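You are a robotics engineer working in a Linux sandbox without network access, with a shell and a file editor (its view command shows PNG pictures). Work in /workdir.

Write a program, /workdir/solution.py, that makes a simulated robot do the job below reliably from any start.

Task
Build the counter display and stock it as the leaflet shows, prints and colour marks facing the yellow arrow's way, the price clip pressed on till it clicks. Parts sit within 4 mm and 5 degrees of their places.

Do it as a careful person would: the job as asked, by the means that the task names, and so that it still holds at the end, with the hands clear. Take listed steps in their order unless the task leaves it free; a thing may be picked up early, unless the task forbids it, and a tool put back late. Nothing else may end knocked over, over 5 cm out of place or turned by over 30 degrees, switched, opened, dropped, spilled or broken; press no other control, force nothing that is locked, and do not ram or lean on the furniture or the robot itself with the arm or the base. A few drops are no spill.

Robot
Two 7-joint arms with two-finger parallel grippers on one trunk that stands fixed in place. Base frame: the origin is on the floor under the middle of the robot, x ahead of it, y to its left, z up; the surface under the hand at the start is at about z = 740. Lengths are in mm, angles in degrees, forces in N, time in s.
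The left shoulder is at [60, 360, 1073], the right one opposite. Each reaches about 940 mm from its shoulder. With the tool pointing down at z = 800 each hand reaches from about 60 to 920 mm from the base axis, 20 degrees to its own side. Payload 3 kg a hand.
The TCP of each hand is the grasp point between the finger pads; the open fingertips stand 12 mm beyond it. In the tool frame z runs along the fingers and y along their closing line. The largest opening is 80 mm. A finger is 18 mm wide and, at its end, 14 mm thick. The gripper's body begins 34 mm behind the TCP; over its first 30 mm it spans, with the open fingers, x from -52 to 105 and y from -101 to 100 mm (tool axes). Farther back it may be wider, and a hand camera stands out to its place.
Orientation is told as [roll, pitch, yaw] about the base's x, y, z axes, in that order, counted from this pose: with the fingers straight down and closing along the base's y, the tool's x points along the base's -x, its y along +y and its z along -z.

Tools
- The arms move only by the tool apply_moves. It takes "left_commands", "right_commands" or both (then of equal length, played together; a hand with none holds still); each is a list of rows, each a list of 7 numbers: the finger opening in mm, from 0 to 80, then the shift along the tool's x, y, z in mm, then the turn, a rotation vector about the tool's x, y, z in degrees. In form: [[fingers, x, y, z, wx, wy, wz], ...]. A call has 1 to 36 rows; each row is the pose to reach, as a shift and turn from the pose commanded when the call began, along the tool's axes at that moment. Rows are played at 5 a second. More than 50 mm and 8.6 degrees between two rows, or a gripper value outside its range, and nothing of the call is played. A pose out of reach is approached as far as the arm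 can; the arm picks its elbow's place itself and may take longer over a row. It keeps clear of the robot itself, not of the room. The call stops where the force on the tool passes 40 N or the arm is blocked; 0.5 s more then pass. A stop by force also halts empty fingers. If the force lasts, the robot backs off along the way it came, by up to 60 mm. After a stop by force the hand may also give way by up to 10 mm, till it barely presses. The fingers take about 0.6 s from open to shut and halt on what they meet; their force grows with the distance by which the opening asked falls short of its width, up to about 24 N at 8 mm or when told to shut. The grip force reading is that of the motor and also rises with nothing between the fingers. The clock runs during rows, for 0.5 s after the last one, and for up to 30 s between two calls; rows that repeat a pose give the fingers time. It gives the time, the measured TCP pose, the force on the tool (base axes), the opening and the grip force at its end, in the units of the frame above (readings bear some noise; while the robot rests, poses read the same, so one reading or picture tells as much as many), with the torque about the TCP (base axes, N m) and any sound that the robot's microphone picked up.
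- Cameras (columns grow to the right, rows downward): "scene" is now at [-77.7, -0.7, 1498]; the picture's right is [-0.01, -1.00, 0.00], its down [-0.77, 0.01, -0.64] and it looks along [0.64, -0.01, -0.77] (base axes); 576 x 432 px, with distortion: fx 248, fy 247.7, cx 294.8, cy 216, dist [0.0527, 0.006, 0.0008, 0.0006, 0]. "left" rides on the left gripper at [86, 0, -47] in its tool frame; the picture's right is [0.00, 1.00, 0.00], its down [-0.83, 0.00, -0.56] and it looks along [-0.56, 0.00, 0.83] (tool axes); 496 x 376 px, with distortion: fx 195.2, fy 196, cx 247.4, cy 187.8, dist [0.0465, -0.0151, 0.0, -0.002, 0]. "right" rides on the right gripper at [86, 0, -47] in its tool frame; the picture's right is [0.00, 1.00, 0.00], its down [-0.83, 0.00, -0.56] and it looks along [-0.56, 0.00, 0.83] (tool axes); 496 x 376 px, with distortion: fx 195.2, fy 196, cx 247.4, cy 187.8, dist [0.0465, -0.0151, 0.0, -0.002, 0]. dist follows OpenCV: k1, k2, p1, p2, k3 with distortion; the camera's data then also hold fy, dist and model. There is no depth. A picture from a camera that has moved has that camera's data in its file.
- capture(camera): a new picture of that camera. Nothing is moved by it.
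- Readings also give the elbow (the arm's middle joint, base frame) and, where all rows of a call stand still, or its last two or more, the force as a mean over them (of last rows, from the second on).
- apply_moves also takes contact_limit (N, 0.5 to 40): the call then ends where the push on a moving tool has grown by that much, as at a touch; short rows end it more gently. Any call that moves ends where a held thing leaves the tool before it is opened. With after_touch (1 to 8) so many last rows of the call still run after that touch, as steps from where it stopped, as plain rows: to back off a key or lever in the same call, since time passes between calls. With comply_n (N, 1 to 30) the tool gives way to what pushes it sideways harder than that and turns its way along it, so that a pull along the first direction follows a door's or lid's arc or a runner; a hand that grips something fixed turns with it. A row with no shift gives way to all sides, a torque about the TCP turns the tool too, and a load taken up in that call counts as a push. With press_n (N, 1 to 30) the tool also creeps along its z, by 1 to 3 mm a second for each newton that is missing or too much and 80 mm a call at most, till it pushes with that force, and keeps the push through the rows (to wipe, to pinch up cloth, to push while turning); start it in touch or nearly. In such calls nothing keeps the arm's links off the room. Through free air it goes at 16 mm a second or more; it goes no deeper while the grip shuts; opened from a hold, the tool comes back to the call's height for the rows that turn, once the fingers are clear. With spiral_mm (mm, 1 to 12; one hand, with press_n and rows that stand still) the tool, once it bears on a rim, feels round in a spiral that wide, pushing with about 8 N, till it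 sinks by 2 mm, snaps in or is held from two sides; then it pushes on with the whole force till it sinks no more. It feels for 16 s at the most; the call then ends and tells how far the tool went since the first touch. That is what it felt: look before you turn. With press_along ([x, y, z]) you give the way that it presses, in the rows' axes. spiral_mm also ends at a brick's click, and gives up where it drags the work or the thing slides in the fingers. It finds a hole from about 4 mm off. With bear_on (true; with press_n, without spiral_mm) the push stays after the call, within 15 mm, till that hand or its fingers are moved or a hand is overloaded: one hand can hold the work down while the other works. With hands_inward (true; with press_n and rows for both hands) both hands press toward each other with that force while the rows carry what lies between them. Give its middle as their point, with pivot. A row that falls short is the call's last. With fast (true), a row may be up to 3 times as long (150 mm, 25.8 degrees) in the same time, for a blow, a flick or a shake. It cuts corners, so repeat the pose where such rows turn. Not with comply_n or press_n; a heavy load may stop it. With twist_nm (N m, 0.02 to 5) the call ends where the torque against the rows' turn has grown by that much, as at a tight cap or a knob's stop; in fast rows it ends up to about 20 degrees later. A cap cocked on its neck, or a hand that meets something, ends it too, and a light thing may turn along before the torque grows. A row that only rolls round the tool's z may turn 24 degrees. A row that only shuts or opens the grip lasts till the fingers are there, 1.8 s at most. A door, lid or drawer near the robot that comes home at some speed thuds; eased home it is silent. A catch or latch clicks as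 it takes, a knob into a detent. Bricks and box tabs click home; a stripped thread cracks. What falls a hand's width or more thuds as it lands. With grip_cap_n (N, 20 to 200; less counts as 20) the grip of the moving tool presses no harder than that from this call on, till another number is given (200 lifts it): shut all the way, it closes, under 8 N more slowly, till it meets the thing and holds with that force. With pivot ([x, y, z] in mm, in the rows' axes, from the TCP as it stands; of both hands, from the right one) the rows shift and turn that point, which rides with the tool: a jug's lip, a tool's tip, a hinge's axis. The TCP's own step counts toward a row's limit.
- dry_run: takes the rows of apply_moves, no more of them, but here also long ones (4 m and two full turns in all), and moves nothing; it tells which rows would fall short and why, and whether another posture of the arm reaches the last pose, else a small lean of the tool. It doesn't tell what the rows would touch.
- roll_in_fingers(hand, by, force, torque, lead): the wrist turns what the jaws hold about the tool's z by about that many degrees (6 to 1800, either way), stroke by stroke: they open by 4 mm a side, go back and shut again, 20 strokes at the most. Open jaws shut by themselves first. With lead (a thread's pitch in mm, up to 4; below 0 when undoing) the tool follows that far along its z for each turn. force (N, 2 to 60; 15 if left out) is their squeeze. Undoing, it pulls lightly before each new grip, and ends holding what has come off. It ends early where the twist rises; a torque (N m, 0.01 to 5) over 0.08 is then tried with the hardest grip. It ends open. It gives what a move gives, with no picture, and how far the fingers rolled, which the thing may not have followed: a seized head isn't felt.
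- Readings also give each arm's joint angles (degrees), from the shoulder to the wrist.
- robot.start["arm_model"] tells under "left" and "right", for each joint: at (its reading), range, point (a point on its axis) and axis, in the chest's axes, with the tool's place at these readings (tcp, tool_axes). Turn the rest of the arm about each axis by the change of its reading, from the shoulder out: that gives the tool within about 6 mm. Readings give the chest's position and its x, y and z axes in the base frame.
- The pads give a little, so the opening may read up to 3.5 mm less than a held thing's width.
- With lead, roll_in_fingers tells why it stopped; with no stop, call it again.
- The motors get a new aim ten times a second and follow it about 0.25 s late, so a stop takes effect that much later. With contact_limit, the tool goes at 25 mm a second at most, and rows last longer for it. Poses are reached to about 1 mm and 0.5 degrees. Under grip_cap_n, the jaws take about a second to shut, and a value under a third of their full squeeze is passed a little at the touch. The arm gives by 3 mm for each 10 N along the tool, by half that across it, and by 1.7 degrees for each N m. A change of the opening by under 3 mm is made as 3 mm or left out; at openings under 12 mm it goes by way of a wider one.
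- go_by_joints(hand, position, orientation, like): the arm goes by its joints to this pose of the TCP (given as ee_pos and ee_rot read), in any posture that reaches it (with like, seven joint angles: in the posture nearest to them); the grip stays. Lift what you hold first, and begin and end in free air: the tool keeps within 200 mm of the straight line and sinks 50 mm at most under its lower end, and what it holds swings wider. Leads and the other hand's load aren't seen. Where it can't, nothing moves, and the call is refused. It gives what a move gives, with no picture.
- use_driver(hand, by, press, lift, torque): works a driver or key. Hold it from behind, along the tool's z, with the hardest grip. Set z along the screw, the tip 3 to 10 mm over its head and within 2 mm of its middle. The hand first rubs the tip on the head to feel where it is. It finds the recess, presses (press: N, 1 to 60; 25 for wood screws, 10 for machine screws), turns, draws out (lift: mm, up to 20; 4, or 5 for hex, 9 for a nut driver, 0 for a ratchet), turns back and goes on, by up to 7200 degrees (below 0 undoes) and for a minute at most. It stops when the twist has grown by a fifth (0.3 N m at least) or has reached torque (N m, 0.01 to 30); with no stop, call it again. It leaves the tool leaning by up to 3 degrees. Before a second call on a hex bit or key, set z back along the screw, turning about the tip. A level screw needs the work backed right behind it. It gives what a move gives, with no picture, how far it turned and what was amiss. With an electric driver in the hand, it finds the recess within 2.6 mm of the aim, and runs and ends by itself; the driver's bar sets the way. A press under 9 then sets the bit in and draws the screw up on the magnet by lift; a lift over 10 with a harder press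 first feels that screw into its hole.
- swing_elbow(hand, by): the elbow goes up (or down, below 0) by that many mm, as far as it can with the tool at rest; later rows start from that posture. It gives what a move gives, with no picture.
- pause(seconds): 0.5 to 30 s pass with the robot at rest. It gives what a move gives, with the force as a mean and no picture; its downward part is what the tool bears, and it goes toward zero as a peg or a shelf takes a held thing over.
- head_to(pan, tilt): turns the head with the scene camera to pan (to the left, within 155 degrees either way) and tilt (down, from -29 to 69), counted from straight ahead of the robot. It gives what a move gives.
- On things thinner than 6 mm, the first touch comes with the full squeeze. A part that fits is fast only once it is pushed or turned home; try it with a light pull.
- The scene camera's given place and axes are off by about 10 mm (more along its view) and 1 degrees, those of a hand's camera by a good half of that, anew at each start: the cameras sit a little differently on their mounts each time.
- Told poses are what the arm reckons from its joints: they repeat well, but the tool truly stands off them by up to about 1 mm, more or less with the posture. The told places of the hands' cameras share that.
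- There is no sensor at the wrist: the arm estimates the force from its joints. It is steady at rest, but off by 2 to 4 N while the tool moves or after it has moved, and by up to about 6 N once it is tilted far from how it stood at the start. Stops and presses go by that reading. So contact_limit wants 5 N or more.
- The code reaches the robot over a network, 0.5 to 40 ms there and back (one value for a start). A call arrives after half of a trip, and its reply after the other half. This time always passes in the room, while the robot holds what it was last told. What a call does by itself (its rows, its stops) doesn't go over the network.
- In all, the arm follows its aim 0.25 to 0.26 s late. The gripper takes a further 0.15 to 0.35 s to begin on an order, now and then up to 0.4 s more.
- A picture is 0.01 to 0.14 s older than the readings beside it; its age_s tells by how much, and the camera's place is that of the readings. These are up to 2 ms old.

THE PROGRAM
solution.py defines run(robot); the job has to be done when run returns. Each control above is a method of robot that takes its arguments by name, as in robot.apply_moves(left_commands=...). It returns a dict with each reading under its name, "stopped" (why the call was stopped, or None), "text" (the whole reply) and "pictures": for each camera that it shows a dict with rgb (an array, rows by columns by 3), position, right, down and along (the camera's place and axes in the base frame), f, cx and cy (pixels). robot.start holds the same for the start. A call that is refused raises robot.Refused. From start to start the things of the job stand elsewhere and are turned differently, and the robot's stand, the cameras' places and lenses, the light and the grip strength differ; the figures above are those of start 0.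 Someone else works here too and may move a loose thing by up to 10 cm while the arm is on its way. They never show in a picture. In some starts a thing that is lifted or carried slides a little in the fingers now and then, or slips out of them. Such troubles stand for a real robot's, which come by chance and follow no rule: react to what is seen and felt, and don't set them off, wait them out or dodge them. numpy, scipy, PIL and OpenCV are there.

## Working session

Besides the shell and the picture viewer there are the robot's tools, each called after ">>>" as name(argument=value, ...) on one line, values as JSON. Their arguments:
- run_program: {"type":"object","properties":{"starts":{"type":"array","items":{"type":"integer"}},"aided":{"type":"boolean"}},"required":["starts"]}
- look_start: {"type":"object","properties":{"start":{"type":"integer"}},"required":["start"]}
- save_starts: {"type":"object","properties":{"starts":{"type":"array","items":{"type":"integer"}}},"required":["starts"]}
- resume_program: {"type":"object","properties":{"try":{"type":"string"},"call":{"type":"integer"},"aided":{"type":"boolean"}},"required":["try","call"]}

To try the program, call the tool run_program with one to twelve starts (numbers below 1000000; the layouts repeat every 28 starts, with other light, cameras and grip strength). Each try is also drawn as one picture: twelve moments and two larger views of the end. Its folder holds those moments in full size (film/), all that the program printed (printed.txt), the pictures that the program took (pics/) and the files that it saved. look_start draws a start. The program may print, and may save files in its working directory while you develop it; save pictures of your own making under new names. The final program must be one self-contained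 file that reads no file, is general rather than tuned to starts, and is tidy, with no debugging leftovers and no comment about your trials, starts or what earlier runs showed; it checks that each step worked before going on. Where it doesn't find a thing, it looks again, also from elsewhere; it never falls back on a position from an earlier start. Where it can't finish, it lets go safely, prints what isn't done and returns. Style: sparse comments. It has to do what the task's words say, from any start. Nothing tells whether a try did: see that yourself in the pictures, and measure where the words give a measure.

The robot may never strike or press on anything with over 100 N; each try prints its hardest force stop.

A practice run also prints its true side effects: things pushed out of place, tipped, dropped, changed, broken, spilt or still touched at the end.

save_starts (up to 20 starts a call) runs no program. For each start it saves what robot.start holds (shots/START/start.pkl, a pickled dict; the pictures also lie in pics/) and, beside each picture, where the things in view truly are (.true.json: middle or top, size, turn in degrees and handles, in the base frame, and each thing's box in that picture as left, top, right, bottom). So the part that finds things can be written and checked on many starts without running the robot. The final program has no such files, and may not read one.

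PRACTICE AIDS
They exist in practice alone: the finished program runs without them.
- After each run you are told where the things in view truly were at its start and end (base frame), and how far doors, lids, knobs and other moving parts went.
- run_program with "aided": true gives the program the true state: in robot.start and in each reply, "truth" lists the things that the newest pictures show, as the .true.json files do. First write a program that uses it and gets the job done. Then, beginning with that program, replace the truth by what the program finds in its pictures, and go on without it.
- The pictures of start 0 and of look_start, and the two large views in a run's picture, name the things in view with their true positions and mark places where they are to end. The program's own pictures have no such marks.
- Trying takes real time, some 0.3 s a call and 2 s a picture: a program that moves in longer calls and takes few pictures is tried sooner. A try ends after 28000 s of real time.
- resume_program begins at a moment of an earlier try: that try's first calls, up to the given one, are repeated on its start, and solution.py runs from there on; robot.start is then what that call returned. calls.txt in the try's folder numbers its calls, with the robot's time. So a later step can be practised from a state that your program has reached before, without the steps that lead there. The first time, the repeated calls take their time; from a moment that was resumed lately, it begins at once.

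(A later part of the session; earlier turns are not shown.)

>>> run_program(starts=[28,29,32,33,34,37,38,11], aided=true)

```text
start 28: the program ran to its end; ended at 1041 s after 651 calls; force stops 0; side effects: none; picture: runs/030_start28/film.png
truly, at the start (base frame, mm): display base middle [482.0, 32.0, 758.0], turned -92.0 degrees; stepped wing middle [484.0, 394.0, 849.0], turned -97.0 degrees; stepped wing middle [479.0, 360.0, 849.0], turned -97.0 degrees; back brace middle [470.0, 290.0, 777.0], turned -7.0 degrees; header card middle [475.0, 325.0, 799.0], turned -7.0 degrees; round topper middle [384.0, 246.0, 785.0], turned -7.0 degrees; lip balm tier middle [562.0, -260.0, 762.0], turned -90.0 degrees; lip balm carton middle [368.0, -260.0, 785.0], turned -90.0 degrees; lip balm carton middle [368.0, -148.0, 785.0], turned -90.0 degrees; lip balm carton middle [395.0, -436.0, 776.0], turned 140.0 degrees; serum tier middle [628.0, -260.0, 762.0], turned -90.0 degrees; serum bottle middle [368.0, -316.0, 788.0], turned -90.0 degrees; serum bottle middle [426.0, -293.0, 788.0], turned -90.0 degrees; serum bottle middle [584.0, -431.0, 779.0], turned -147.0 degrees; cream tier middle [496.0, -260.0, 762.0], turned -90.0 degrees; cream carton middle [426.0, -359.0, 791.0], turned -90.0 degrees
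truly, at the end (base frame, mm): display base middle [482.0, 32.0, 758.0], turned -92.0 degrees; stepped wing middle [490.0, -80.0, 844.0], turned -92.0 degrees; stepped wing middle [497.0, 143.0, 844.0], turned -92.0 degrees; back brace middle [577.0, 28.0, 812.0], turned -92.0 degrees; header card middle [557.0, 29.0, 942.0], turned -92.0 degrees; round topper middle [554.0, -45.0, 990.0], turned -92.0 degrees; lip balm tier middle [425.0, 34.0, 793.0], turned -92.0 degrees; lip balm carton middle [426.0, 100.0, 822.0], turned -91.0 degrees; lip balm carton middle [425.0, 34.0, 822.0], turned -92.0 degrees; lip balm carton middle [424.0, -31.0, 822.0], turned -91.0 degrees; serum tier middle [474.0, 32.0, 829.0], turned -92.0 degrees; serum bottle middle [476.0, 98.0, 861.0], turned 104.0 degrees; serum bottle middle [475.0, 31.0, 861.0], turned 99.0 degrees; serum bottle middle [471.0, -34.0, 861.0], turned 34.0 degrees; cream tier middle [523.0, 31.0, 865.0], turned -92.0 degrees; cream carton middle [525.0, 97.0, 900.0], turned -91.0 degrees
solution.py:2179: UserWarning: Gimbal lock detected. Setting third angle to zero since it is not possible to uniquely determine all angles.
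  plan = thing is self.clip and thing.pose[2, 2] < 0.7 and self.choose(thing, self.drags(thing, goal), 0)

start 29: the program ran to its end; ended at 1114 s after 714 calls; force stops 0; side effects: none; picture: runs/030_start29/film.png
truly, at the start (base frame, mm): display base middle [451.0, -10.0, 758.0], turned -90.0 degrees; stepped wing middle [461.0, 356.0, 849.0], turned -95.0 degrees; stepped wing middle [458.0, 322.0, 849.0], turned -95.0 degrees; back brace middle [452.0, 252.0, 777.0], turned -5.0 degrees; header card middle [455.0, 287.0, 799.0], turned -5.0 degrees; round topper middle [367.0, 204.0, 785.0], turned -5.0 degrees; lip balm tier middle [504.0, -294.0, 762.0], turned -87.0 degrees; lip balm carton middle [310.0, -305.0, 785.0], turned -87.0 degrees; lip balm carton middle [304.0, -193.0, 785.0], turned -87.0 degrees; lip balm carton middle [316.0, -416.0, 785.0], turned -87.0 degrees; serum tier middle [570.0, -291.0, 762.0], turned -87.0 degrees; serum bottle middle [313.0, -360.0, 788.0], turned -87.0 degrees; serum bottle middle [370.0, -334.0, 788.0], turned -87.0 degrees; serum bottle middle [311.0, -486.0, 779.0], turned -48.0 degrees; cream tier middle [438.0, -298.0, 762.0], turned -87.0 degrees; cream carton middle [371.0, -488.0, 782.0], turned -152.0 degrees
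truly, at the end (base frame, mm): display base middle [453.0, -10.0, 758.0], turned -91.0 degrees; stepped wing middle [465.0, -121.0, 844.0], turned -91.0 degrees; stepped wing middle [468.0, 102.0, 844.0], turned -91.0 degrees; header card middle [529.0, -11.0, 942.0], turned -91.0 degrees; round topper middle [528.0, -84.0, 990.0], turned -91.0 degrees; lip balm tier middle [398.0, -8.0, 793.0], turned -91.0 degrees; lip balm carton middle [399.0, 58.0, 822.0], turned -91.0 degrees; lip balm carton middle [398.0, -8.0, 822.0], turned -90.0 degrees; lip balm carton middle [397.0, -75.0, 822.0], turned -90.0 degrees; serum tier middle [447.0, -10.0, 829.0], turned -91.0 degrees; serum bottle middle [447.0, 57.0, 861.0], turned 106.0 degrees; serum bottle middle [447.0, -10.0, 861.0], turned 89.0 degrees; serum bottle middle [446.0, -76.0, 861.0], turned 168.0 degrees; cream tier middle [496.0, -10.0, 865.0], turned -91.0 degrees; cream carton middle [496.0, 57.0, 900.0], turned -90.0 degrees; cream carton middle [496.0, -10.0, 900.0], turned -91.0 degrees
the topper is not where it was; looking for it again

start 32: the program ran to its end; ended at 1119 s after 728 calls; force stops 0; side effects: none; picture: runs/030_start32/film.png
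truly, at the start (base frame, mm): display base middle [543.0, 72.0, 758.0], turned -92.0 degrees; stepped wing middle [499.0, 441.0, 849.0], turned -89.0 degrees; stepped wing middle [500.0, 406.0, 849.0], turned -89.0 degrees; back brace middle [500.0, 336.0, 777.0], turned 1.0 degrees; header card middle [500.0, 371.0, 799.0], turned 1.0 degrees; round topper middle [420.0, 280.0, 785.0], turned 1.0 degrees; lip balm tier middle [612.0, -210.0, 762.0], turned -90.0 degrees; lip balm carton middle [418.0, -210.0, 785.0], turned -90.0 degrees; lip balm carton middle [418.0, -98.0, 785.0], turned -90.0 degrees; lip balm carton middle [418.0, -322.0, 785.0], turned -90.0 degrees; serum tier middle [678.0, -210.0, 762.0], turned -90.0 degrees; serum bottle middle [418.0, -266.0, 788.0], turned -90.0 degrees; serum bottle middle [476.0, -243.0, 788.0], turned -90.0 degrees; serum bottle middle [418.0, -154.0, 788.0], turned -90.0 degrees; cream tier middle [546.0, -210.0, 762.0], turned -90.0 degrees; cream carton middle [505.0, -378.0, 782.0], turned -31.0 degrees
truly, at the end (base frame, mm): display base middle [544.0, 76.0, 758.0], turned -93.0 degrees; stepped wing middle [551.0, -36.0, 844.0], turned -93.0 degrees; stepped wing middle [562.0, 187.0, 844.0], turned -93.0 degrees; back brace middle [640.0, 72.0, 812.0], turned -93.0 degrees; header card middle [620.0, 72.0, 942.0], turned -93.0 degrees; round topper middle [616.0, -1.0, 990.0], turned -92.0 degrees; lip balm tier middle [488.0, 80.0, 793.0], turned -93.0 degrees; lip balm carton middle [491.0, 146.0, 822.0], turned -92.0 degrees; lip balm carton middle [488.0, 79.0, 822.0], turned -93.0 degrees; lip balm carton middle [485.0, 14.0, 822.0], turned -92.0 degrees; serum tier middle [538.0, 76.0, 829.0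], turned -93.0 degrees; serum bottle middle [540.0, 142.0, 861.0], turned 87.0 degrees; serum bottle middle [538.0, 76.0, 861.0], turned 111.0 degrees; serum bottle middle [535.0, 10.0, 861.0], turned -4.0 degrees; cream tier middle [586.0, 75.0, 865.0], turned -93.0 degrees; cream carton middle [589.0, 142.0, 900.0], turned -94.0 degrees
the clip is not where it was; looking for it again

start 33: the program ran to its end; ended at 262 s after 183 calls; force stops 0; side effects: none; picture: runs/030_start33/film.png
truly, at the start (base frame, mm): display base middle [672.0, -12.0, 758.0], turned -101.0 degrees; stepped wing middle [665.0, 363.0, 849.0], turned -99.0 degrees; stepped wing middle [660.0, 329.0, 849.0], turned -99.0 degrees; back brace middle [649.0, 260.0, 777.0], turned -9.0 degrees; header card middle [654.0, 295.0, 799.0], turned -9.0 degrees; round topper middle [562.0, 218.0, 785.0], turned -9.0 degrees; lip balm tier middle [712.0, -310.0, 762.0], turned -90.0 degrees; lip balm carton middle [518.0, -310.0, 785.0], turned -90.0 degrees; lip balm carton middle [518.0, -198.0, 785.0], turned -90.0 degrees; lip balm carton middle [559.0, -515.0, 751.0], turned 1.0 degrees; serum tier middle [778.0, -310.0, 762.0], turned -90.0 degrees; serum bottle middle [518.0, -366.0, 788.0], turned -90.0 degrees; serum bottle middle [576.0, -343.0, 788.0], turned -90.0 degrees; serum bottle middle [683.0, -485.0, 779.0], turned -120.0 degrees; cream tier middle [646.0, -310.0, 762.0], turned -90.0 degrees; cream carton middle [484.0, -483.0, 782.0], turned -163.0 degrees
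truly, at the end (base frame, mm): display base middle [672.0, -12.0, 758.0], turned -101.0 degrees; stepped wing middle [665.0, 364.0, 849.0], turned -99.0 degrees; stepped wing middle [660.0, 330.0, 849.0], turned -99.0 degrees; back brace middle [649.0, 261.0, 777.0], turned -9.0 degrees; header card middle [555.0, 310.0, 799.0], turned -8.0 degrees; round topper middle [562.0, 218.0, 785.0], turned -9.0 degrees; lip balm tier middle [712.0, -310.0, 762.0], turned -90.0 degrees; lip balm carton middle [518.0, -310.0, 785.0], turned -90.0 degrees; lip balm carton middle [518.0, -198.0, 785.0], turned -90.0 degrees; lip balm carton middle [559.0, -515.0, 751.0], turned 1.0 degrees; serum tier middle [778.0, -310.0, 762.0], turned -90.0 degrees; serum bottle middle [518.0, -366.0, 788.0], turned -90.0 degrees; serum bottle middle [576.0, -343.0, 788.0], turned -90.0 degrees; serum bottle middle [683.0, -485.0, 779.0], turned -120.0 degrees; cream tier middle [646.0, -310.0, 762.0], turned -90.0 degrees; cream carton middle [484.0, -483.0, 782.0], turned -163.0 degrees
the clip has left the fingers; looking for it again
the clip is not where it was; looking for it again

start 34: the program ran to its end; ended at 1035 s after 685 calls; force stops 0; side effects: none; picture: runs/030_start34/film.png
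truly, at the start (base frame, mm): display base middle [553.0, 61.0, 758.0], turned -8.0 degrees; stepped wing middle [592.0, 404.0, 849.0], turned -89.0 degrees; stepped wing middle [593.0, 369.0, 849.0], turned -89.0 degrees; back brace middle [593.0, 299.0, 777.0], turned 1.0 degrees; header card middle [592.0, 334.0, 799.0], turned 1.0 degrees; round topper middle [513.0, 243.0, 785.0], turned 1.0 degrees; lip balm tier middle [653.0, -242.0, 762.0], turned -86.0 degrees; lip balm carton middle [460.0, -257.0, 785.0], turned -86.0 degrees; lip balm carton middle [451.0, -146.0, 785.0], turned -86.0 degrees; lip balm carton middle [443.0, -427.0, 776.0], turned -131.0 degrees; serum tier middle [735.0, -323.0, 762.0], turned 102.0 degrees; serum bottle middle [464.0, -313.0, 788.0], turned -86.0 degrees; serum bottle middle [520.0, -286.0, 788.0], turned -86.0 degrees; serum bottle middle [455.0, -201.0, 788.0], turned -86.0 degrees; cream tier middle [587.0, -247.0, 762.0], turned -86.0 degrees; cream carton middle [581.0, -461.0, 758.0], turned 77.0 degrees
truly, at the end (base frame, mm): display base middle [551.0, 64.0, 758.0], turned -7.0 degrees; stepped wing middle [664.0, 62.0, 844.0], turned -7.0 degrees; stepped wing middle [443.0, 90.0, 844.0], turned -7.0 degrees; back brace middle [564.0, 158.0, 812.0], turned -7.0 degrees; header card middle [562.0, 138.0, 942.0], turned -7.0 degrees; round topper middle [637.0, 129.0, 990.0], turned -7.0 degrees; lip balm tier middle [544.0, 7.0, 793.0], turned -7.0 degrees; lip balm carton middle [478.0, 16.0, 822.0], turned -7.0 degrees; lip balm carton middle [544.0, 7.0, 822.0], turned -7.0 degrees; lip balm carton middle [610.0, -2.0, 822.0], turned -7.0 degrees; serum tier middle [551.0, 56.0, 829.0], turned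 -7.0 degrees; serum bottle middle [485.0, 64.0, 861.0], turned -176.0 degrees; serum bottle middle [551.0, 57.0, 861.0], turned -167.0 degrees; serum bottle middle [616.0, 48.0, 861.0], turned -127.0 degrees; cream tier middle [557.0, 104.0, 865.0], turned -7.0 degrees; cream carton middle [491.0, 113.0, 900.0], turned -7.0 degrees
solution.py:1476: UserWarning: Gimbal lock detected. Setting third angle to zero since it is not possible to uniquely determine all angles.
  self.find(thing, evidence, guesses=[hole.pose])
solution.py:1505: UserWarning: Gimbal lock detected. Setting third angle to zero since it is not possible to uniquely determine all angles.
  if not self.find(thing, evidence, (thing.middle, 130), [thing.pose]):

start 37: the program ran to its end; ended at 1032 s after 652 calls; force stops 0; side effects: none; picture: runs/030_start37/film.png
truly, at the start (base frame, mm): display base middle [423.0, 36.0, 758.0], turned 13.0 degrees; stepped wing middle [375.0, 415.0, 849.0], turned -95.0 degrees; stepped wing middle [372.0, 381.0, 849.0], turned -95.0 degrees; back brace middle [366.0, 311.0, 777.0], turned -5.0 degrees; header card middle [369.0, 346.0, 799.0], turned -5.0 degrees; round topper middle [282.0, 262.0, 785.0], turned -5.0 degrees; lip balm tier middle [462.0, -260.0, 762.0], turned -90.0 degrees; lip balm carton middle [268.0, -260.0, 785.0], turned -90.0 degrees; lip balm carton middle [268.0, -148.0, 785.0], turned -90.0 degrees; lip balm carton middle [300.0, -463.0, 751.0], turned 13.0 degrees; serum tier middle [528.0, -260.0, 762.0], turned -90.0 degrees; serum bottle middle [268.0, -316.0, 788.0], turned -90.0 degrees; serum bottle middle [326.0, -293.0, 788.0], turned -90.0 degrees; serum bottle middle [268.0, -204.0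, 788.0], turned -90.0 degrees; cream tier middle [396.0, -260.0, 762.0], turned -90.0 degrees; cream carton middle [326.0, -359.0, 791.0], turned -90.0 degrees
truly, at the end (base frame, mm): display base middle [425.0, 36.0, 758.0], turned 14.0 degrees; stepped wing middle [530.0, 74.0, 844.0], turned 14.0 degrees; stepped wing middle [314.0, 20.0, 844.0], turned 14.0 degrees; back brace middle [402.0, 127.0, 812.0], turned 14.0 degrees; header card middle [407.0, 108.0, 942.0], turned 14.0 degrees; round topper middle [480.0, 126.0, 990.0], turned 14.0 degrees; lip balm tier middle [438.0, -20.0, 793.0], turned 14.0 degrees; lip balm carton middle [375.0, -36.0, 822.0], turned 15.0 degrees; lip balm carton middle [438.0, -20.0, 822.0], turned 14.0 degrees; lip balm carton middle [503.0, -4.0, 822.0], turned 14.0 degrees; serum tier middle [428.0, 28.0, 829.0], turned 14.0 degrees; serum bottle middle [364.0, 12.0, 861.0], turned -164.0 degrees; serum bottle middle [428.0, 28.0, 861.0], turned -164.0 degrees; serum bottle middle [492.0, 44.0, 861.0], turned -75.0 degrees; cream tier middle [415.0, 75.0, 865.0], turned 14.0 degrees; cream carton middle [351.0, 58.0, 900.0], turned 14.0 degrees
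solution.py:1476: UserWarning: Gimbal lock detected. Setting third angle to zero since it is not possible to uniquely determine all angles.
  self.find(thing, evidence, guesses=[hole.pose])

start 38: the program ran to its end; ended at 242 s after 135 calls; force stops 0; side effects: none; picture: runs/030_start38/film.png
truly, at the start (base frame, mm): display base middle [400.0, 140.0, 758.0], turned -90.0 degrees; stepped wing middle [354.0, 520.0, 849.0], turned -80.0 degrees; stepped wing middle [360.0, 484.0, 849.0], turned -80.0 degrees; back brace middle [372.0, 415.0, 777.0], turned 10.0 degrees; header card middle [366.0, 450.0, 799.0], turned 10.0 degrees; round topper middle [302.0, 347.0, 785.0], turned 10.0 degrees; lip balm tier middle [469.0, -149.0, 762.0], turned -90.0 degrees; lip balm carton middle [275.0, -149.0, 785.0], turned -90.0 degrees; lip balm carton middle [275.0, -37.0, 785.0], turned -90.0 degrees; lip balm carton middle [234.0, -314.0, 776.0], turned -45.0 degrees; serum tier middle [535.0, -149.0, 762.0], turned -90.0 degrees; serum bottle middle [275.0, -205.0, 788.0], turned -90.0 degrees; serum bottle middle [333.0, -182.0, 788.0], turned -90.0 degrees; serum bottle middle [275.0, -93.0, 788.0], turned -90.0 degrees; cream tier middle [397.0, -122.0, 762.0], turned 94.0 degrees; cream carton middle [381.0, -334.0, 782.0], turned 160.0 degrees
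truly, at the end (base frame, mm): display base middle [401.0, 141.0, 758.0], turned -90.0 degrees; stepped wing middle [354.0, 520.0, 849.0], turned -80.0 degrees; stepped wing middle [360.0, 484.0, 849.0], turned -80.0 degrees; back brace middle [372.0, 415.0, 777.0], turned 10.0 degrees; header card middle [366.0, 450.0, 799.0], turned 10.0 degrees; round topper middle [302.0, 347.0, 785.0], turned 10.0 degrees; lip balm tier middle [469.0, -149.0, 762.0], turned -90.0 degrees; lip balm carton middle [275.0, -149.0, 785.0], turned -90.0 degrees; lip balm carton middle [275.0, -37.0, 785.0], turned -90.0 degrees; lip balm carton middle [234.0, -314.0, 776.0], turned -45.0 degrees; serum tier middle [535.0, -149.0, 762.0], turned -90.0 degrees; serum bottle middle [275.0, -205.0, 788.0], turned -90.0 degrees; serum bottle middle [333.0, -182.0, 788.0], turned -90.0 degrees; serum bottle middle [275.0, -93.0, 788.0], turned -90.0 degrees; cream tier middle [397.0, -122.0, 762.0], turned 94.0 degrees; cream carton middle [381.0, -334.0, 782.0], turned 160.0 degrees
the clip is not where it was; looking for it again

start 11: the program ran to its end; ended at 585 s after 398 calls; force stops 0; side effects: none; picture: runs/030_start11/film.png
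truly, at the start (base frame, mm): display base middle [406.0, -47.0, 758.0], turned -97.0 degrees; stepped wing middle [401.0, 307.0, 849.0], turned -89.0 degrees; stepped wing middle [401.0, 273.0, 849.0], turned -89.0 degrees; back brace middle [402.0, 202.0, 777.0], turned 1.0 degrees; header card middle [401.0, 237.0, 799.0], turned 1.0 degrees; round topper middle [322.0, 146.0, 785.0], turned 1.0 degrees; lip balm tier middle [512.0, -360.0, 762.0], turned -90.0 degrees; lip balm carton middle [318.0, -360.0, 785.0], turned -90.0 degrees; lip balm carton middle [318.0, -248.0, 785.0], turned -90.0 degrees; lip balm carton middle [361.0, -538.0, 776.0], turned -52.0 degrees; serum tier middle [578.0, -360.0, 762.0], turned -90.0 degrees; serum bottle middle [318.0, -416.0, 788.0], turned -90.0 degrees; serum bottle middle [376.0, -393.0, 788.0], turned -90.0 degrees; serum bottle middle [318.0, -304.0, 788.0], turned -90.0 degrees; cream tier middle [446.0, -360.0, 762.0], turned -90.0 degrees; cream carton middle [490.0, -535.0, 782.0], turned 60.0 degrees
truly, at the end (base frame, mm): display base middle [410.0, -47.0, 758.0], turned -97.0 degrees; stepped wing middle [410.0, -159.0, 844.0], turned -97.0 degrees; stepped wing middle [436.0, 62.0, 844.0], turned -97.0 degrees; back brace middle [505.0, -58.0, 812.0], turned -97.0 degrees; header card middle [301.0, 237.0, 799.0], turned 1.0 degrees; round topper middle [322.0, 146.0, 785.0], turned 1.0 degrees; lip balm tier middle [355.0, -40.0, 793.0], turned -97.0 degrees; lip balm carton middle [318.0, -360.0, 785.0], turned -90.0 degrees; lip balm carton middle [318.0, -248.0, 785.0], turned -90.0 degrees; lip balm carton middle [361.0, -538.0, 776.0], turned -52.0 degrees; serum tier middle [503.0,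 -338.0, 762.0], turned -90.0 degrees; serum bottle middle [318.0, -416.0, 788.0], turned -90.0 degrees; serum bottle middle [376.0, -393.0, 788.0], turned -90.0 degrees; serum bottle middle [318.0, -304.0, 788.0], turned -90.0 degrees; cream tier middle [446.0, -360.0, 762.0], turned -90.0 degrees; cream carton middle [490.0, -535.0, 782.0], turned 60.0 degrees
the serum tier is not where it was; looking for it again
the serum tier was not between the fingers; looking for it again
the serum tier was not between the fingers; looking for it again
the serum tier was not between the fingers; looking for it again
the serum tier was not between the fingers; looking for it again
the serum tier was not between the fingers; looking for it again
the serum tier was not between the fingers; looking for it again
the serum tier was not between the fingers; looking for it again
the serum tier was not between the fingers; looking for it again
```

```bash
cd /workdir && python an.py 030
```

```text
##### 030_start11
  5 serum tier @216 | FAIL Trouble('the serum tier does not get to its place') install:2254 < run:2345 t585; rechk -0 -3 0 0 0 -0 0.06; MOVED the serum tier is not where it was; MOVED the serum tier was not between the fingers; MOVED the serum tier was not between the fingers; MOVED the serum tier was not between the fingers; MOVED the serum tier was not between the fingers; MOVED the serum tier was not between the fingers; MOVED the seru
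##### 030_start28
  6 cream tier @283 | set down cream tier left -0.1
  50 inspect @637 | DONE t1041; NOTE inspect []
##### 030_start29
  6 cream tier @248 | set down cream tier left -0.1; slid -1 1 -1 -1 14 0 0.71
  9 yellow cream @354 | slid 0 0 8 0 -0 0 0.64
  15 yellow lip balm @528 | set down yellow lip balm left -0.9
  17 topper @602 | FAIL Trouble('the topper is not to be seen') look_for:1545 < install:2253 < run:2345 t1114; #618 stopped in row 23 (right hand): the arm was blocked; the com; #620 stopped in row 2 (right hand): the arm was blocked; the comm; #622 stopped in row 2 (right hand): the arm was blocked (hand on; rechk -0 -0 -0 -1 -0 -1 0.18; MOVED the topper is not where it was
##### 030_start32
  0 clip @48 | MOVED the clip is not where it was
  6 cream tier @360 | set down cream tier left -0.1
  50 inspect @715 | DONE t1119; NOTE inspect []
##### 030_start33
  0 clip @48 | FAIL Trouble('there is no way to take the clip') fetch:2222 < install:2242 < run:2345 t262; #74 stopped in row 15 (left hand): the held thing left the tool;; MOVED the clip has left the fingers; rechk 1 0 1 -0 3 -0 0.32; MOVED the clip is not where it was
##### 030_start34
  1 near wing @93 | rechk 0 -2 -0 -0 0 0 0.26
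  6 cream tier @236 | set down cream tier left -0.2
  16 header @531 | left 23.9; slid -0 0 -0 0 4 -0 0.81; left 22.9; slid -0 0 -0 0 4 0 0.77; left 29.6; left 24.8; left 22.0; slid -0 -0 -0 -0 4 -0 0.74; left 27.6; left 24.8; sits 0 1 3 0 0 1
  50 inspect @672 | DONE t1035; sits 2 5 2 2 1 0; sits 0 3 0 0 0 1; NOTE inspect ['far wing']
##### 030_start37
  1 near wing @94 | sits 4 1 2 0 1 0
  6 cream tier @235 | set down cream tier left 0.4
  13 pink lip balm @445 | set down pink lip balm left 0.1; #468 stopped in row 8 (left hand): the arm was blocked; the comma; #470 stopped in row 2 (left hand): the arm was blocked (hand on s; #472 stopped in row 3 (left hand): the arm was blocked; the comma; #474 stopped in row 2 (left hand): the arm was blocked (hand on s
  15 yellow lip balm @532 | set down yellow lip balm left 0.6
  50 inspect @637 | DONE t1032; NOTE inspect []
##### 030_start38
  0 clip @48 | MOVED the clip is not where it was
  1 near wing @135 | FAIL Trouble('there is no way to take the near wing') fetch:2222 < install:2242 < run:2345 t242
```

```bash
cd /workdir && sed -n 1,86p src/g_survey.py; sed -n 126,362p src/g_survey.py
```

```text
# ---------------------------------------------------------------- knowing where things are

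RACKED = {'brace': frame(0, -35), 'header': frame(), 'near wing': frame(0, 35, 0, -90), 'far wing': frame(0, 70, 0, -90),
          'topper': frame(-80, -90, 36)}
IN_RACK = {'brace': (2, 0.5, 0, 1, 0, 0.3), 'header': (2, 0.5, 0, 1, 0, 0.3), 'near wing': (0.5, 2, 0, 0, 1, 0.3),
           'far wing': (0.5, 2, 0, 0, 1, 0.3), 'topper': (2, 0.7, 0.4, 1.5, 1.5, 1), 'clip': (3, 0.5, 0.4, 1.5, 0, 0.4)}
ON_FIN = frame(55, -90, 29.5)
HOLES = [(x, -70) for x in (-99, -33, 33, 99)] + [(x, -128) for x in (-112, -56, 0, 56, 112)]
ANYWHERE = (np.array([520.0, 0.0]), 800.0)
ON_SIDES = [(0, 90), (0, -90), (90, 0), (-90, 0)]
OVERVIEWS = [[(455, 230, 0, 14), (455, -230, 0, 14), (480, 90, 70, -4)],
             [(480, -90, -70, -4), (600, 330, 0, 14), (600, -330, 0, 14)],
             [(380, 120, 30, -4), (380, -120, -30, -4), (650, 150, 100, 0)]]
Find = collections.namedtuple('Find', 'merit share support pose')


class Part(Thing):
    """A thing with its telling materials, the ways it can lie and the turns that leave its outline alike."""

    def __init__(self, name, shape, keys=(), rests=((0, 0),), twins=()):
        super().__init__(name, shape, None)
        self.keys, self.rests = keys, lying(shape, *rests)
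        self.host = self.play = None
        self.sure = True
        self.usual, self.round = shape, name.endswith('serum')
        self.hollow = name.endswith(('tier', 'cream', 'lip balm'))
        middle = frame(*shape.middle)
        self.twins = [frame()] + [middle @ turn @ inv(middle) for turn in twins]

    def alike(self, pose):
        """The poses with the same outline as this one in which it can rest."""
        poses = [pose @ twin for twin in self.twins]
        return [p for p in poses if any(abs(p[2, :3] - rest[2, :3]).max() < 0.1 for rest in self.rests)] or [pose]

    def freedom(self, scale=1.0):
        """How it may have moved: within its play where something holds it, else along the top it stands on."""
        return Free([self], np.multiply(self.play, scale)) if self.host else on_table([self], 2 * scale, 1.5 * scale)


def all_parts():
    half, flip = frame(yaw=180), frame(pitch=180)
    quarters = [frame(yaw=yaw) for yaw in (90, 180, 270)]
    flat = ON_SIDES[:2]
    parts = [Part('base', base_shape(), ['yellow'], twins=quarters), Part('rack', rack_shape()), Part('tray', tray_shape()),
             Part('leaflet', leaflet_shape()), Part('brace', brace_shape(), ['wood'], flat, [flip]),
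             Part('header', header_shape(), ['card'], flat, [half, flip, half @ flip]),
             Part('near wing', wing_shape(), ['teal'], ON_SIDES[2:]), Part('far wing', wing_shape(), ['teal'], ON_SIDES[2:]),
             Part('topper', topper_shape(), ['red'], flat, [frame(pitch=pitch) for pitch in (90, 180, 270)]),
             Part('clip', clip_shape(), ['clip', 'price'], flat, [flip])]
    for kind in STEPS:
        parts.append(Part(f'{kind} tier', tier_shape(kind), ['white'], twins=[half]))
        turns = {'cream': [half], 'serum': [], 'lip balm': quarters}[kind]
        twins = turns + [flip] + [flip @ turn for turn in turns]
        rests = [(0, 0)] + ON_SIDES[:1 if kind == 'serum' else 4]
        parts += [Part(f'{colour} {kind}', goods_shape(kind, colour), [colour], rests, twins) for colour in POCKETS]
    return {part.name: part for part in parts}


def grid_of(pose, xs, ys, zs):
    return apply(pose, list(itertools.product(xs, ys, zs)))


class Survey(Cell):
    """Finds the things and keeps track of them."""

    def __init__(self, robot):
        super().__init__(robot)
        self.part = all_parts()
        self.base, self.rack, self.tray, self.clip = (self.part[name] for name in ('base', 'rack', 'tray', 'clip'))
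        self.header, self.brace = self.part['header'], self.part['brace']
        self.wings = [self.part['near wing'], self.part['far wing']]
        self.tiers = [self.part[f'{kind} tier'] for kind in ('cream', 'lip balm', 'serum')]

    def put(self, thing, pose, host=None, play=None):
        thing.pose, thing.host, thing.play = pose, host, play
        if thing not in self.things:
            self.things.append(thing)

    def forget(self, *things):
        self.things = [t for t in self.things if t not in things]

    def with_contents(self, thing):
        return [thing] + [t for t in self.things if t.host is thing]

            sunk = floor(trial.middle[None, :2])[0] - trial.corners[:, 2].min()
            if abs(sunk) > 2:
                ray = trial.middle - evidence[0].eye
                finds[number] = max(find._replace(merit=0.8 * find.merit), self.rate(
                    thing, shifted(find.pose, ray * sunk / min(ray[2], -30)), evidence), key=lambda find: find.merit)
        finds.sort(key=lambda find: -find.merit)
        finds = [turned for find in finds[:2] for turned in self.turnings(thing, find.pose, evidence)]
        log('  search',thing.name,sorted([(int(f.merit),round(float(f.support),2)) for f in finds])[::-1][:4])
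        return max(finds, key=lambda find: find.merit, default=Find(0, 0, 0, None))

    def find(self, thing, evidence, where=ANYWHERE, guesses=()):
        found = self.search(thing, evidence, where, guesses)
        if found.support < 0.3 or found.support + found.share < 0.55:
            return False
        log('  found',thing.name,'%.0f %.2f %.2f'%found[:3],pstr(found.pose))
        self.put(thing, found.pose)
        self.turn_right(thing, evidence)
        for e in evidence:
            e.gain(thing, keep=True)
        return True

    def tell_apart(self, tiers, views):
        """Tiers differ only by their pockets: gives each of their places to the kind that fits it best."""
        places = [tier.pose for tier in tiers]
        self.forget(*tiers)
        best = {}
        for i, place in enumerate(places):
            evidence = self.evidence(views, place[:3, 3], 2)
            best.update({(tier, i): self.turnings(tier, place, evidence)[0] for tier in tiers})
            log('  kinds',[int(best[t,i].merit) for t in tiers])
        order = max(itertools.permutations(range(len(tiers))),
                    key=lambda order: sum(best[pair].merit for pair in zip(tiers, order)))
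        for pair in zip(tiers, order):
            self.put(pair[0], best[pair].pose)
            pair[0].sure = True

    def find_furniture(self, views):
        """The table, the base, the racks and the leaflet, roughly."""
        self.things, self.table = [], table_outline(views)
        for view in views:
            view.table = self.table
        stocked = joined((self.rack.shape, frame()), *((self.part[name].shape, pose) for name, pose in RACKED.items()))
        filled = joined((self.tray.shape, frame()), *((tier.shape, frame(0, 66 * i)) for i, tier in enumerate(self.tiers)))
        for thing, whole, contents in (
                (self.tray, Part('', filled, ['wood']), {tier: frame(0, 66 * i) for i, tier in enumerate(self.tiers)}),
                (self.base, self.base, {}),
                (self.rack, Part('', stocked, ['red', 'plate', 'teal', 'wood']), {self.part[name]: pose for name, pose in RACKED.items()})):
            best = max((self.search(whole, [Evidence(view, self.things)], floor=lambda xy: np.full(len(xy), TABLE))
                        for view in views), key=lambda find: find.merit)
            if best.support < 0.28 or best.merit < 900:
                return False
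            self.put(thing, best.pose)
            for part, pose in contents.items():
                self.put(part, thing.pose @ pose, *((thing, IN_RACK[part.name]) if thing is self.rack else ()))
        self.find_leaflet(views)
        return True

    def find_leaflet(self, views):
        """Its foot is a long line that faces the robot, with paper behind it and none before it or past its ends."""
        leaflet = self.part['leaflet']
        along = np.linspace(-200, 200, 13)
        paper = [(x, y, 5 + 1.684 * y) for x in along for y in (5, 40)]
        bare = [(x, -12, 0) for x in along] + [(x, y, 5 + 1.684 * y) for x in (-228, 228) for y in (5, 20, 40)]
        weights = np.r_[np.full(len(paper), 1 / len(paper)), np.full(len(bare), -1 / len(bare))]
        places = np.mgrid[500:1100:8, -700:700:16, TABLE:TABLE + 1].reshape(3, -1).T
        found = []
        for view in views:
            evidence = Evidence(view, self.things)
            pale = agreement(evidence.seen, logarithm(0.8 * PALETTE[MATERIAL['paper']])) * (evidence.known < 0.4)
            pale = np.where(evidence.depth > 0, pale, 0.3)
            for yaw in range(-129, -50, 3):
                pixels = view.project(places[:, None] + apply(frame(yaw=yaw), paper + bare))
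                scores = np.where(view.inside(pixels), pale[evidence.cells(pixels)], 0.3) @ weights
                found.append((scores.max(), view, frame(*places[scores.argmax()], yaw)))
        _, view, pose = max(found, key=lambda f: f[0])
        self.put(leaflet, pose @ frame(0, 0, 5, roll=-30.7))
        r=fit([view], [leaflet], [on_table([leaflet], 8, 2, pose[:3, 3])], self.things)
        log('leaflet %.2f %.2f'%(_,r[leaflet][0]),pstr(leaflet.pose))

    def mount_roughly(self, arm, views):
        """Finds how a hand's camera sits on its mount, from views of the base at different turns of the wrist."""
        base, start = self.base, self.base.pose
        for view in views:
            fit([view], [base], [Free([view], [7, 7, 9, 0.7, 0.7, 0.7])], self.things, (18, 7, 3), 1500)

        def misses(values):
            about = start @ frame(values[6], values[7], 0, values[8]) @ inv(start)
            errors = [untwist(inv(view.told @ twist(values[:6])) @ about @ view.pose) for view in views]
            return np.r_[(np.array(errors) * [1, 1, 1, 4, 4, 4]).ravel(), values * [0.1, 0.1, 0.1, 1.5, 1.5, 1.5, 0.1, 0.1, 0.2]]

        values = least_squares(misses, np.zeros(9), loss='soft_l1').x
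        log('mount',arm.name,values,abs(misses(values)).max().round(1))
        base.pose = start @ frame(values[6], values[7], 0, values[8])
        arm.mount = twist(values[:6])
        for view in views:
            view.pose = view.told @ arm.mount

    def mount_finely(self, views):
        """Fits both cameras' mounts and the larger things together."""
        things = [t for t in self.things if t.name != 'leaflet']
        for thing in (self.rack, self.tray):
            group = self.with_contents(thing)
            fit(views, group, [on_table(group, 7, 1.5)], self.things, (12, 4))
        mounts = [Free([v for v in views if v.camera == arm.name], [2, 2, 2, 0.5, 0.5, 0.5]) for arm in self.arms]
        wobbles = [Free([view], [0.25, 0.25, 0.25, 0.04, 0.04, 0.04]) for view in views]
        r=fit(views, things, mounts + wobbles + self.freedoms(things), self.things, (4, 3, 2.5), 0)
        for arm, free in zip(self.arms, mounts):
            arm.mount = arm.mount @ twist(free.value)
            log('mount',arm.name,untwist(arm.mount),free.value)
        log(' '.join('%s %.2f'%(t.name,r[t][0]) for t in things),pstr(self.base.pose))

    def find_parts(self, views):
        """The tiers, the clip and the goods."""
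        guesses = [tier.pose for tier in self.tiers]
        self.forget(*self.tiers)
        evidence = self.evidence(views, self.tray.middle)
        found = [tier for tier in self.tiers if self.find(tier, evidence, guesses=guesses)]
        self.mount_finely(views)
        self.tell_apart(found, views)
        on_fin = self.rack.pose @ ON_FIN
        self.find(self.clip, self.evidence(views, on_fin[:3, 3]), (self.rack.middle, 350), [on_fin])
        if self.clip in self.things and self.clip.pose[2, 2] > 0.9:
            self.put(self.clip, self.clip.pose, self.rack, IN_RACK['clip'])
        evidence = self.evidence(views, apply(self.tray.pose, [70, -100, 40]))
        goods = [self.part[f'{colour} {kind}'] for kind in ('cream', 'serum', 'lip balm') for colour in POCKETS]
        for thing in goods * 2:
            if thing not in self.things:
                holes = [thing.at(self.tray.pose @ frame(x, y)) for x, y in HOLES]
                hole = max(holes, key=lambda trial: sum(e.gain(trial)[0] for e in evidence))
                self.find(thing, evidence, guesses=[hole.pose])

    def evidence(self, views, place, count=3):
        """What the views that best show a place have to tell."""
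        def remoteness(view):
            pixel = view.project(place)
            return np.linalg.norm(view.pose[:3, 3] - place) + np.linalg.norm(pixel - view.centre)

        return [Evidence(view, self.things) for view in sorted(views, key=remoteness)[:count]]

    def turn_right(self, thing, evidence):
        """Turns a thing the way round that fits best, and notes whether that is beyond doubt."""
        gains = sorted(((sum(e.gain(thing.at(pose))[0] for e in evidence), pose) for pose in thing.alike(thing.pose)),
                       key=lambda option: -option[0])
        log('  turns',thing.name,[int(g[0]) for g in gains[:4]])
        thing.pose = gains[0][1]
        thing.sure = len(gains) < 2 or gains[0][0] - gains[1][0] > 30 + 0.01 * gains[0][0]

    def examine(self, thing):
        """Looks closely at a loose thing, from more sides till it is plain which way round it lies."""
        arm = self.free_arm(thing.middle)
        ahead = heading(thing.middle - arm.shoulder)
        along = heading(thing.pose[:, np.argmax((thing.shape.high - thing.shape.low) * (abs(thing.pose[2, :3]) < 0.7))])
        along += 180 * (abs(wrap(along - ahead)) > 90)
        views = []
        for turn in (0, 180, 90, -90):
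            views.append(self.look(arm, thing.corners, 110 + thing.shape.radius, azimuth=along + turn, dip=45))
            self.forget(thing)
            evidence = [Evidence(view, self.things) for view in views]
            if not self.find(thing, evidence, (thing.middle, 130), [thing.pose]):
                raise Moved(thing, 'is not where it was')
            if thing.sure:
                break
        thing.sure = True

    def free_arm(self, place):
        arm = self.left if place[1] > 0 else self.right
        return self.other(arm) if arm.held else arm

    def look_for(self, thing):
        """Searches around where a thing was last seen, then all over the table."""
        places = [] if thing.pose is None else [thing.middle[:2]]
        rest = [np.array(place, float) for place in itertools.product((400, 660), (0, -250, 250, -500, 500))]
        places += sorted(rest, key=lambda place: np.linalg.norm(place - (places or rest)[0]))
        contents = {t: inv(thing.pose) @ t.pose for t in self.things if t.host is thing}
        whole = thing
        if contents:
            whole = Part(thing.name, joined((thing.shape, frame()), *((t.shape, pose) for t, pose in contents.items())),
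                         ['yellow', 'teal'])
        self.forget(thing, *contents)
        for place in places:
            arm, views = self.free_arm(place), []
            area = frame(*place, TABLE)
            unknown = Thing('unknown', Shape([box(-150, 150, -150, 150, 0, 205 if contents else 95, 'white')]), area)
            for turn in (-45, 45):
                try:
                    views.append(self.look(arm, grid_of(area, (-120, 0, 120), (-120, 0, 120), [20]), 260, dip=68,
                                           azimuth=heading(place - arm.shoulder[:2]) + turn, keep_off=[unknown]))
                except Trouble:
                    continue
            if views and self.find(whole, [Evidence(view, self.things) for view in views], (place, 230)):
                self.forget(whole)
                self.put(thing, whole.pose)
                for t, pose in contents.items():
                    self.put(t, thing.pose @ pose, thing, t.play)
                try:
                    return None if contents else self.examine(thing)
                except Moved:
                    continue
        raise Trouble(f'the {thing.name} is not to be seen')

    def survey(self):
        for arm in self.arms:
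            self.move(arm, at_height(arm.aim, max(arm.aim[2, 3], 1125)))
        views = []
        for places in OVERVIEWS:
            for x, y, yaw, pitch in places:
                arm = self.left if y > 0 else self.right
                self.travel(arm, tool(x, y, 1120, yaw, pitch))
                views.append(self.picture(arm))
            if self.find_furniture(views):
                break
        else:
            raise Trouble('the base, the rack or the tray is not to be seen')
        self.overviews = views[:]
        self.put(Part('goods', Shape([box(-150, 330, -260, 170, 0, 95, 'white')])), self.tray.pose)
        unknown = self.things[-1]
        for arm in self.arms:
            ahead = heading(self.base.middle - arm.shoulder)
            near = [self.look(arm, grid_of(self.base.pose, (-110, 0, 110), (-100, 0, 100), [38]), 230,
                              azimuth=ahead + turn * arm.side, dip=dip) for turn, dip in ((60, 62), (-30, 75), (-120, 62))]
            views += near
            if arm is self.left:
                cards = np.vstack([grid_of(self.rack.pose, (-120, 0, 120), [y], [z])
                                   for y, z in ((-170, 0), (-125, 1), (-60, 1), (-35, 56), (0, 100))])
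                views += [self.look(arm, cards, 230, azimuth=heading(self.rack.pose[:, 0]) + turn, dip=dip)
                          for turn, dip in ((60, 55), (0, 75))]
            else:
                for xs, ys, azimuth, dip in (((-120, 120), (0, 132), 0, 75), ((-120, 250), (-200, 0), 0, 70),
                                             ((0, 250), (-200, 100), 80, 60)):
                    views.append(self.look(arm, grid_of(self.tray.pose, xs, ys, [100]), 220, azimuth=azimuth, dip=dip))
            self.forget(unknown)
            self.mount_roughly(arm, near)
            self.put(unknown, unknown.pose)
        self.forget(unknown)
        for view in views:
            view.pose = view.told @ (self.left if view.camera == 'left' else self.right).mount
        self.find_parts(views)
```

```bash
cd /workdir && grep -E "^#(61[4-9]|62[0-6]) " runs/030_start29/log.txt | cut -c1-200; grep -E "^#(46[4-9]|47[0-8]) " runs/030_start37/log.txt | cut -c1-200; grep -E "^ *(618|620|622) " runs/030_start29/calls.txt | cut -c1-400;  grep -E "^ *(468|470) " runs/030_start37/calls.txt | cut -c1-400
```

```text
#614 apply l t980 n4 [366.7, 200.0, 817.5] [-4.8, 15.2, 1.1] w 2.4 F [1.3, 0.2, -2.0] {'contact_limit': 20} 
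#615 dry every row is in reach
#616 apply l t986 n25 [525.3, -88.0, 1055.3] [-91.0, 15.0, -0.6] w 2.4 F [0.8, -0.8, 1.1]  
#617 dry every row is in reach
#618 apply r t993 n24 [667.0, -249.2, 1126.2] [132.0, -35.1, 0.3] w 80.1 F [0.1, 0.7, -0.5]  stopped in row 23 (right hand): the arm was blocked; the com
#619 dry every row is in reach
#620 apply r t994 n31 [656.9, -249.4, 1134.7] [131.6, -35.5, 0.8] w 80.1 F [0.3, 1.0, -1.2]  stopped in row 2 (right hand): the arm was blocked; the comm
#621 dry every row is in reach
#622 apply r t996 n28 [644.6, -251.4, 1147.8] [131.4, -35.7, 1.0] w 80.1 F [0.5, 0.9, -1.0]  stopped in row 2 (right hand): the arm was blocked (hand on 
#623 dry every row is in reach
#624 apply r t1003 n31 [289.8, -152.0, 1205.7] [15.1, -25.9, -0.1] w 80.1 F [-0.7, 2.3, 0.9]  
#625 capture right -> p126
#626 capture left -> p127
#464 apply l t727 n2 [650.1, -39.6, 800.6] [-134.9, -18.1, 0.1] w 36.2 F [0.0, 1.4, 1.0]  
#465 apply l t729 n2 [649.8, -39.4, 823.2] [-134.9, -18.1, 0.1] w 36.2 F [-0.4, 2.2, 0.0] {'contact_limit': 12} 
#466 apply l t730 n3 [649.7, -39.6, 850.5] [-134.9, -18.1, 0.2] w 36.2 F [0.8, 2.3, -0.4]  
#467 dry every row is in reach
#468 apply l t733 n31 [637.6, -40.8, 1114.0] [-134.7, -18.3, 0.1] w 36.2 F [0.2, 0.8, 0.2]  stopped in row 8 (left hand): the arm was blocked; the comma
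#469 dry every row is in reach
#470 apply l t735 n26 [632.4, -40.0, 1120.7] [-134.8, -18.4, -0.1] w 36.2 F [1.2, 0.6, -0.7]  stopped in row 2 (left hand): the arm was blocked (hand on s
#471 dry every row is in reach
#472 apply l t736 n26 [638.9, -40.1, 1138.3] [-134.9, -18.4, 0.0] w 36.2 F [-0.6, 1.7, 0.4]  stopped in row 3 (left hand): the arm was blocked; the comma
#473 dry every row is in reach
#474 apply l t737 n26 [638.5, -39.9, 1138.3] [-134.8, -18.4, -0.2] w 36.2 F [-0.5, 1.5, -0.5]  stopped in row 2 (left hand): the arm was blocked (hand on s
#475 dry every row is in reach
#476 apply l t742 n21 [430.4, 570.4, 1139.7] [0.0, 0.0, -0.2] w 36.2 F [-1.2, -0.3, -0.8]  
#477 dry every row is in reach
#478 apply r t743 n2 [429.9, -569.5, 1137.0] [-0.1, -0.3, 0.1] w 36.0 F [-2.6, -0.4, 1.0]  
618 992.6 s apply_moves
620 994.4 s apply_moves
622 996.3 s apply_moves
468 733.2 s apply_moves
470 734.9 s apply_moves
```

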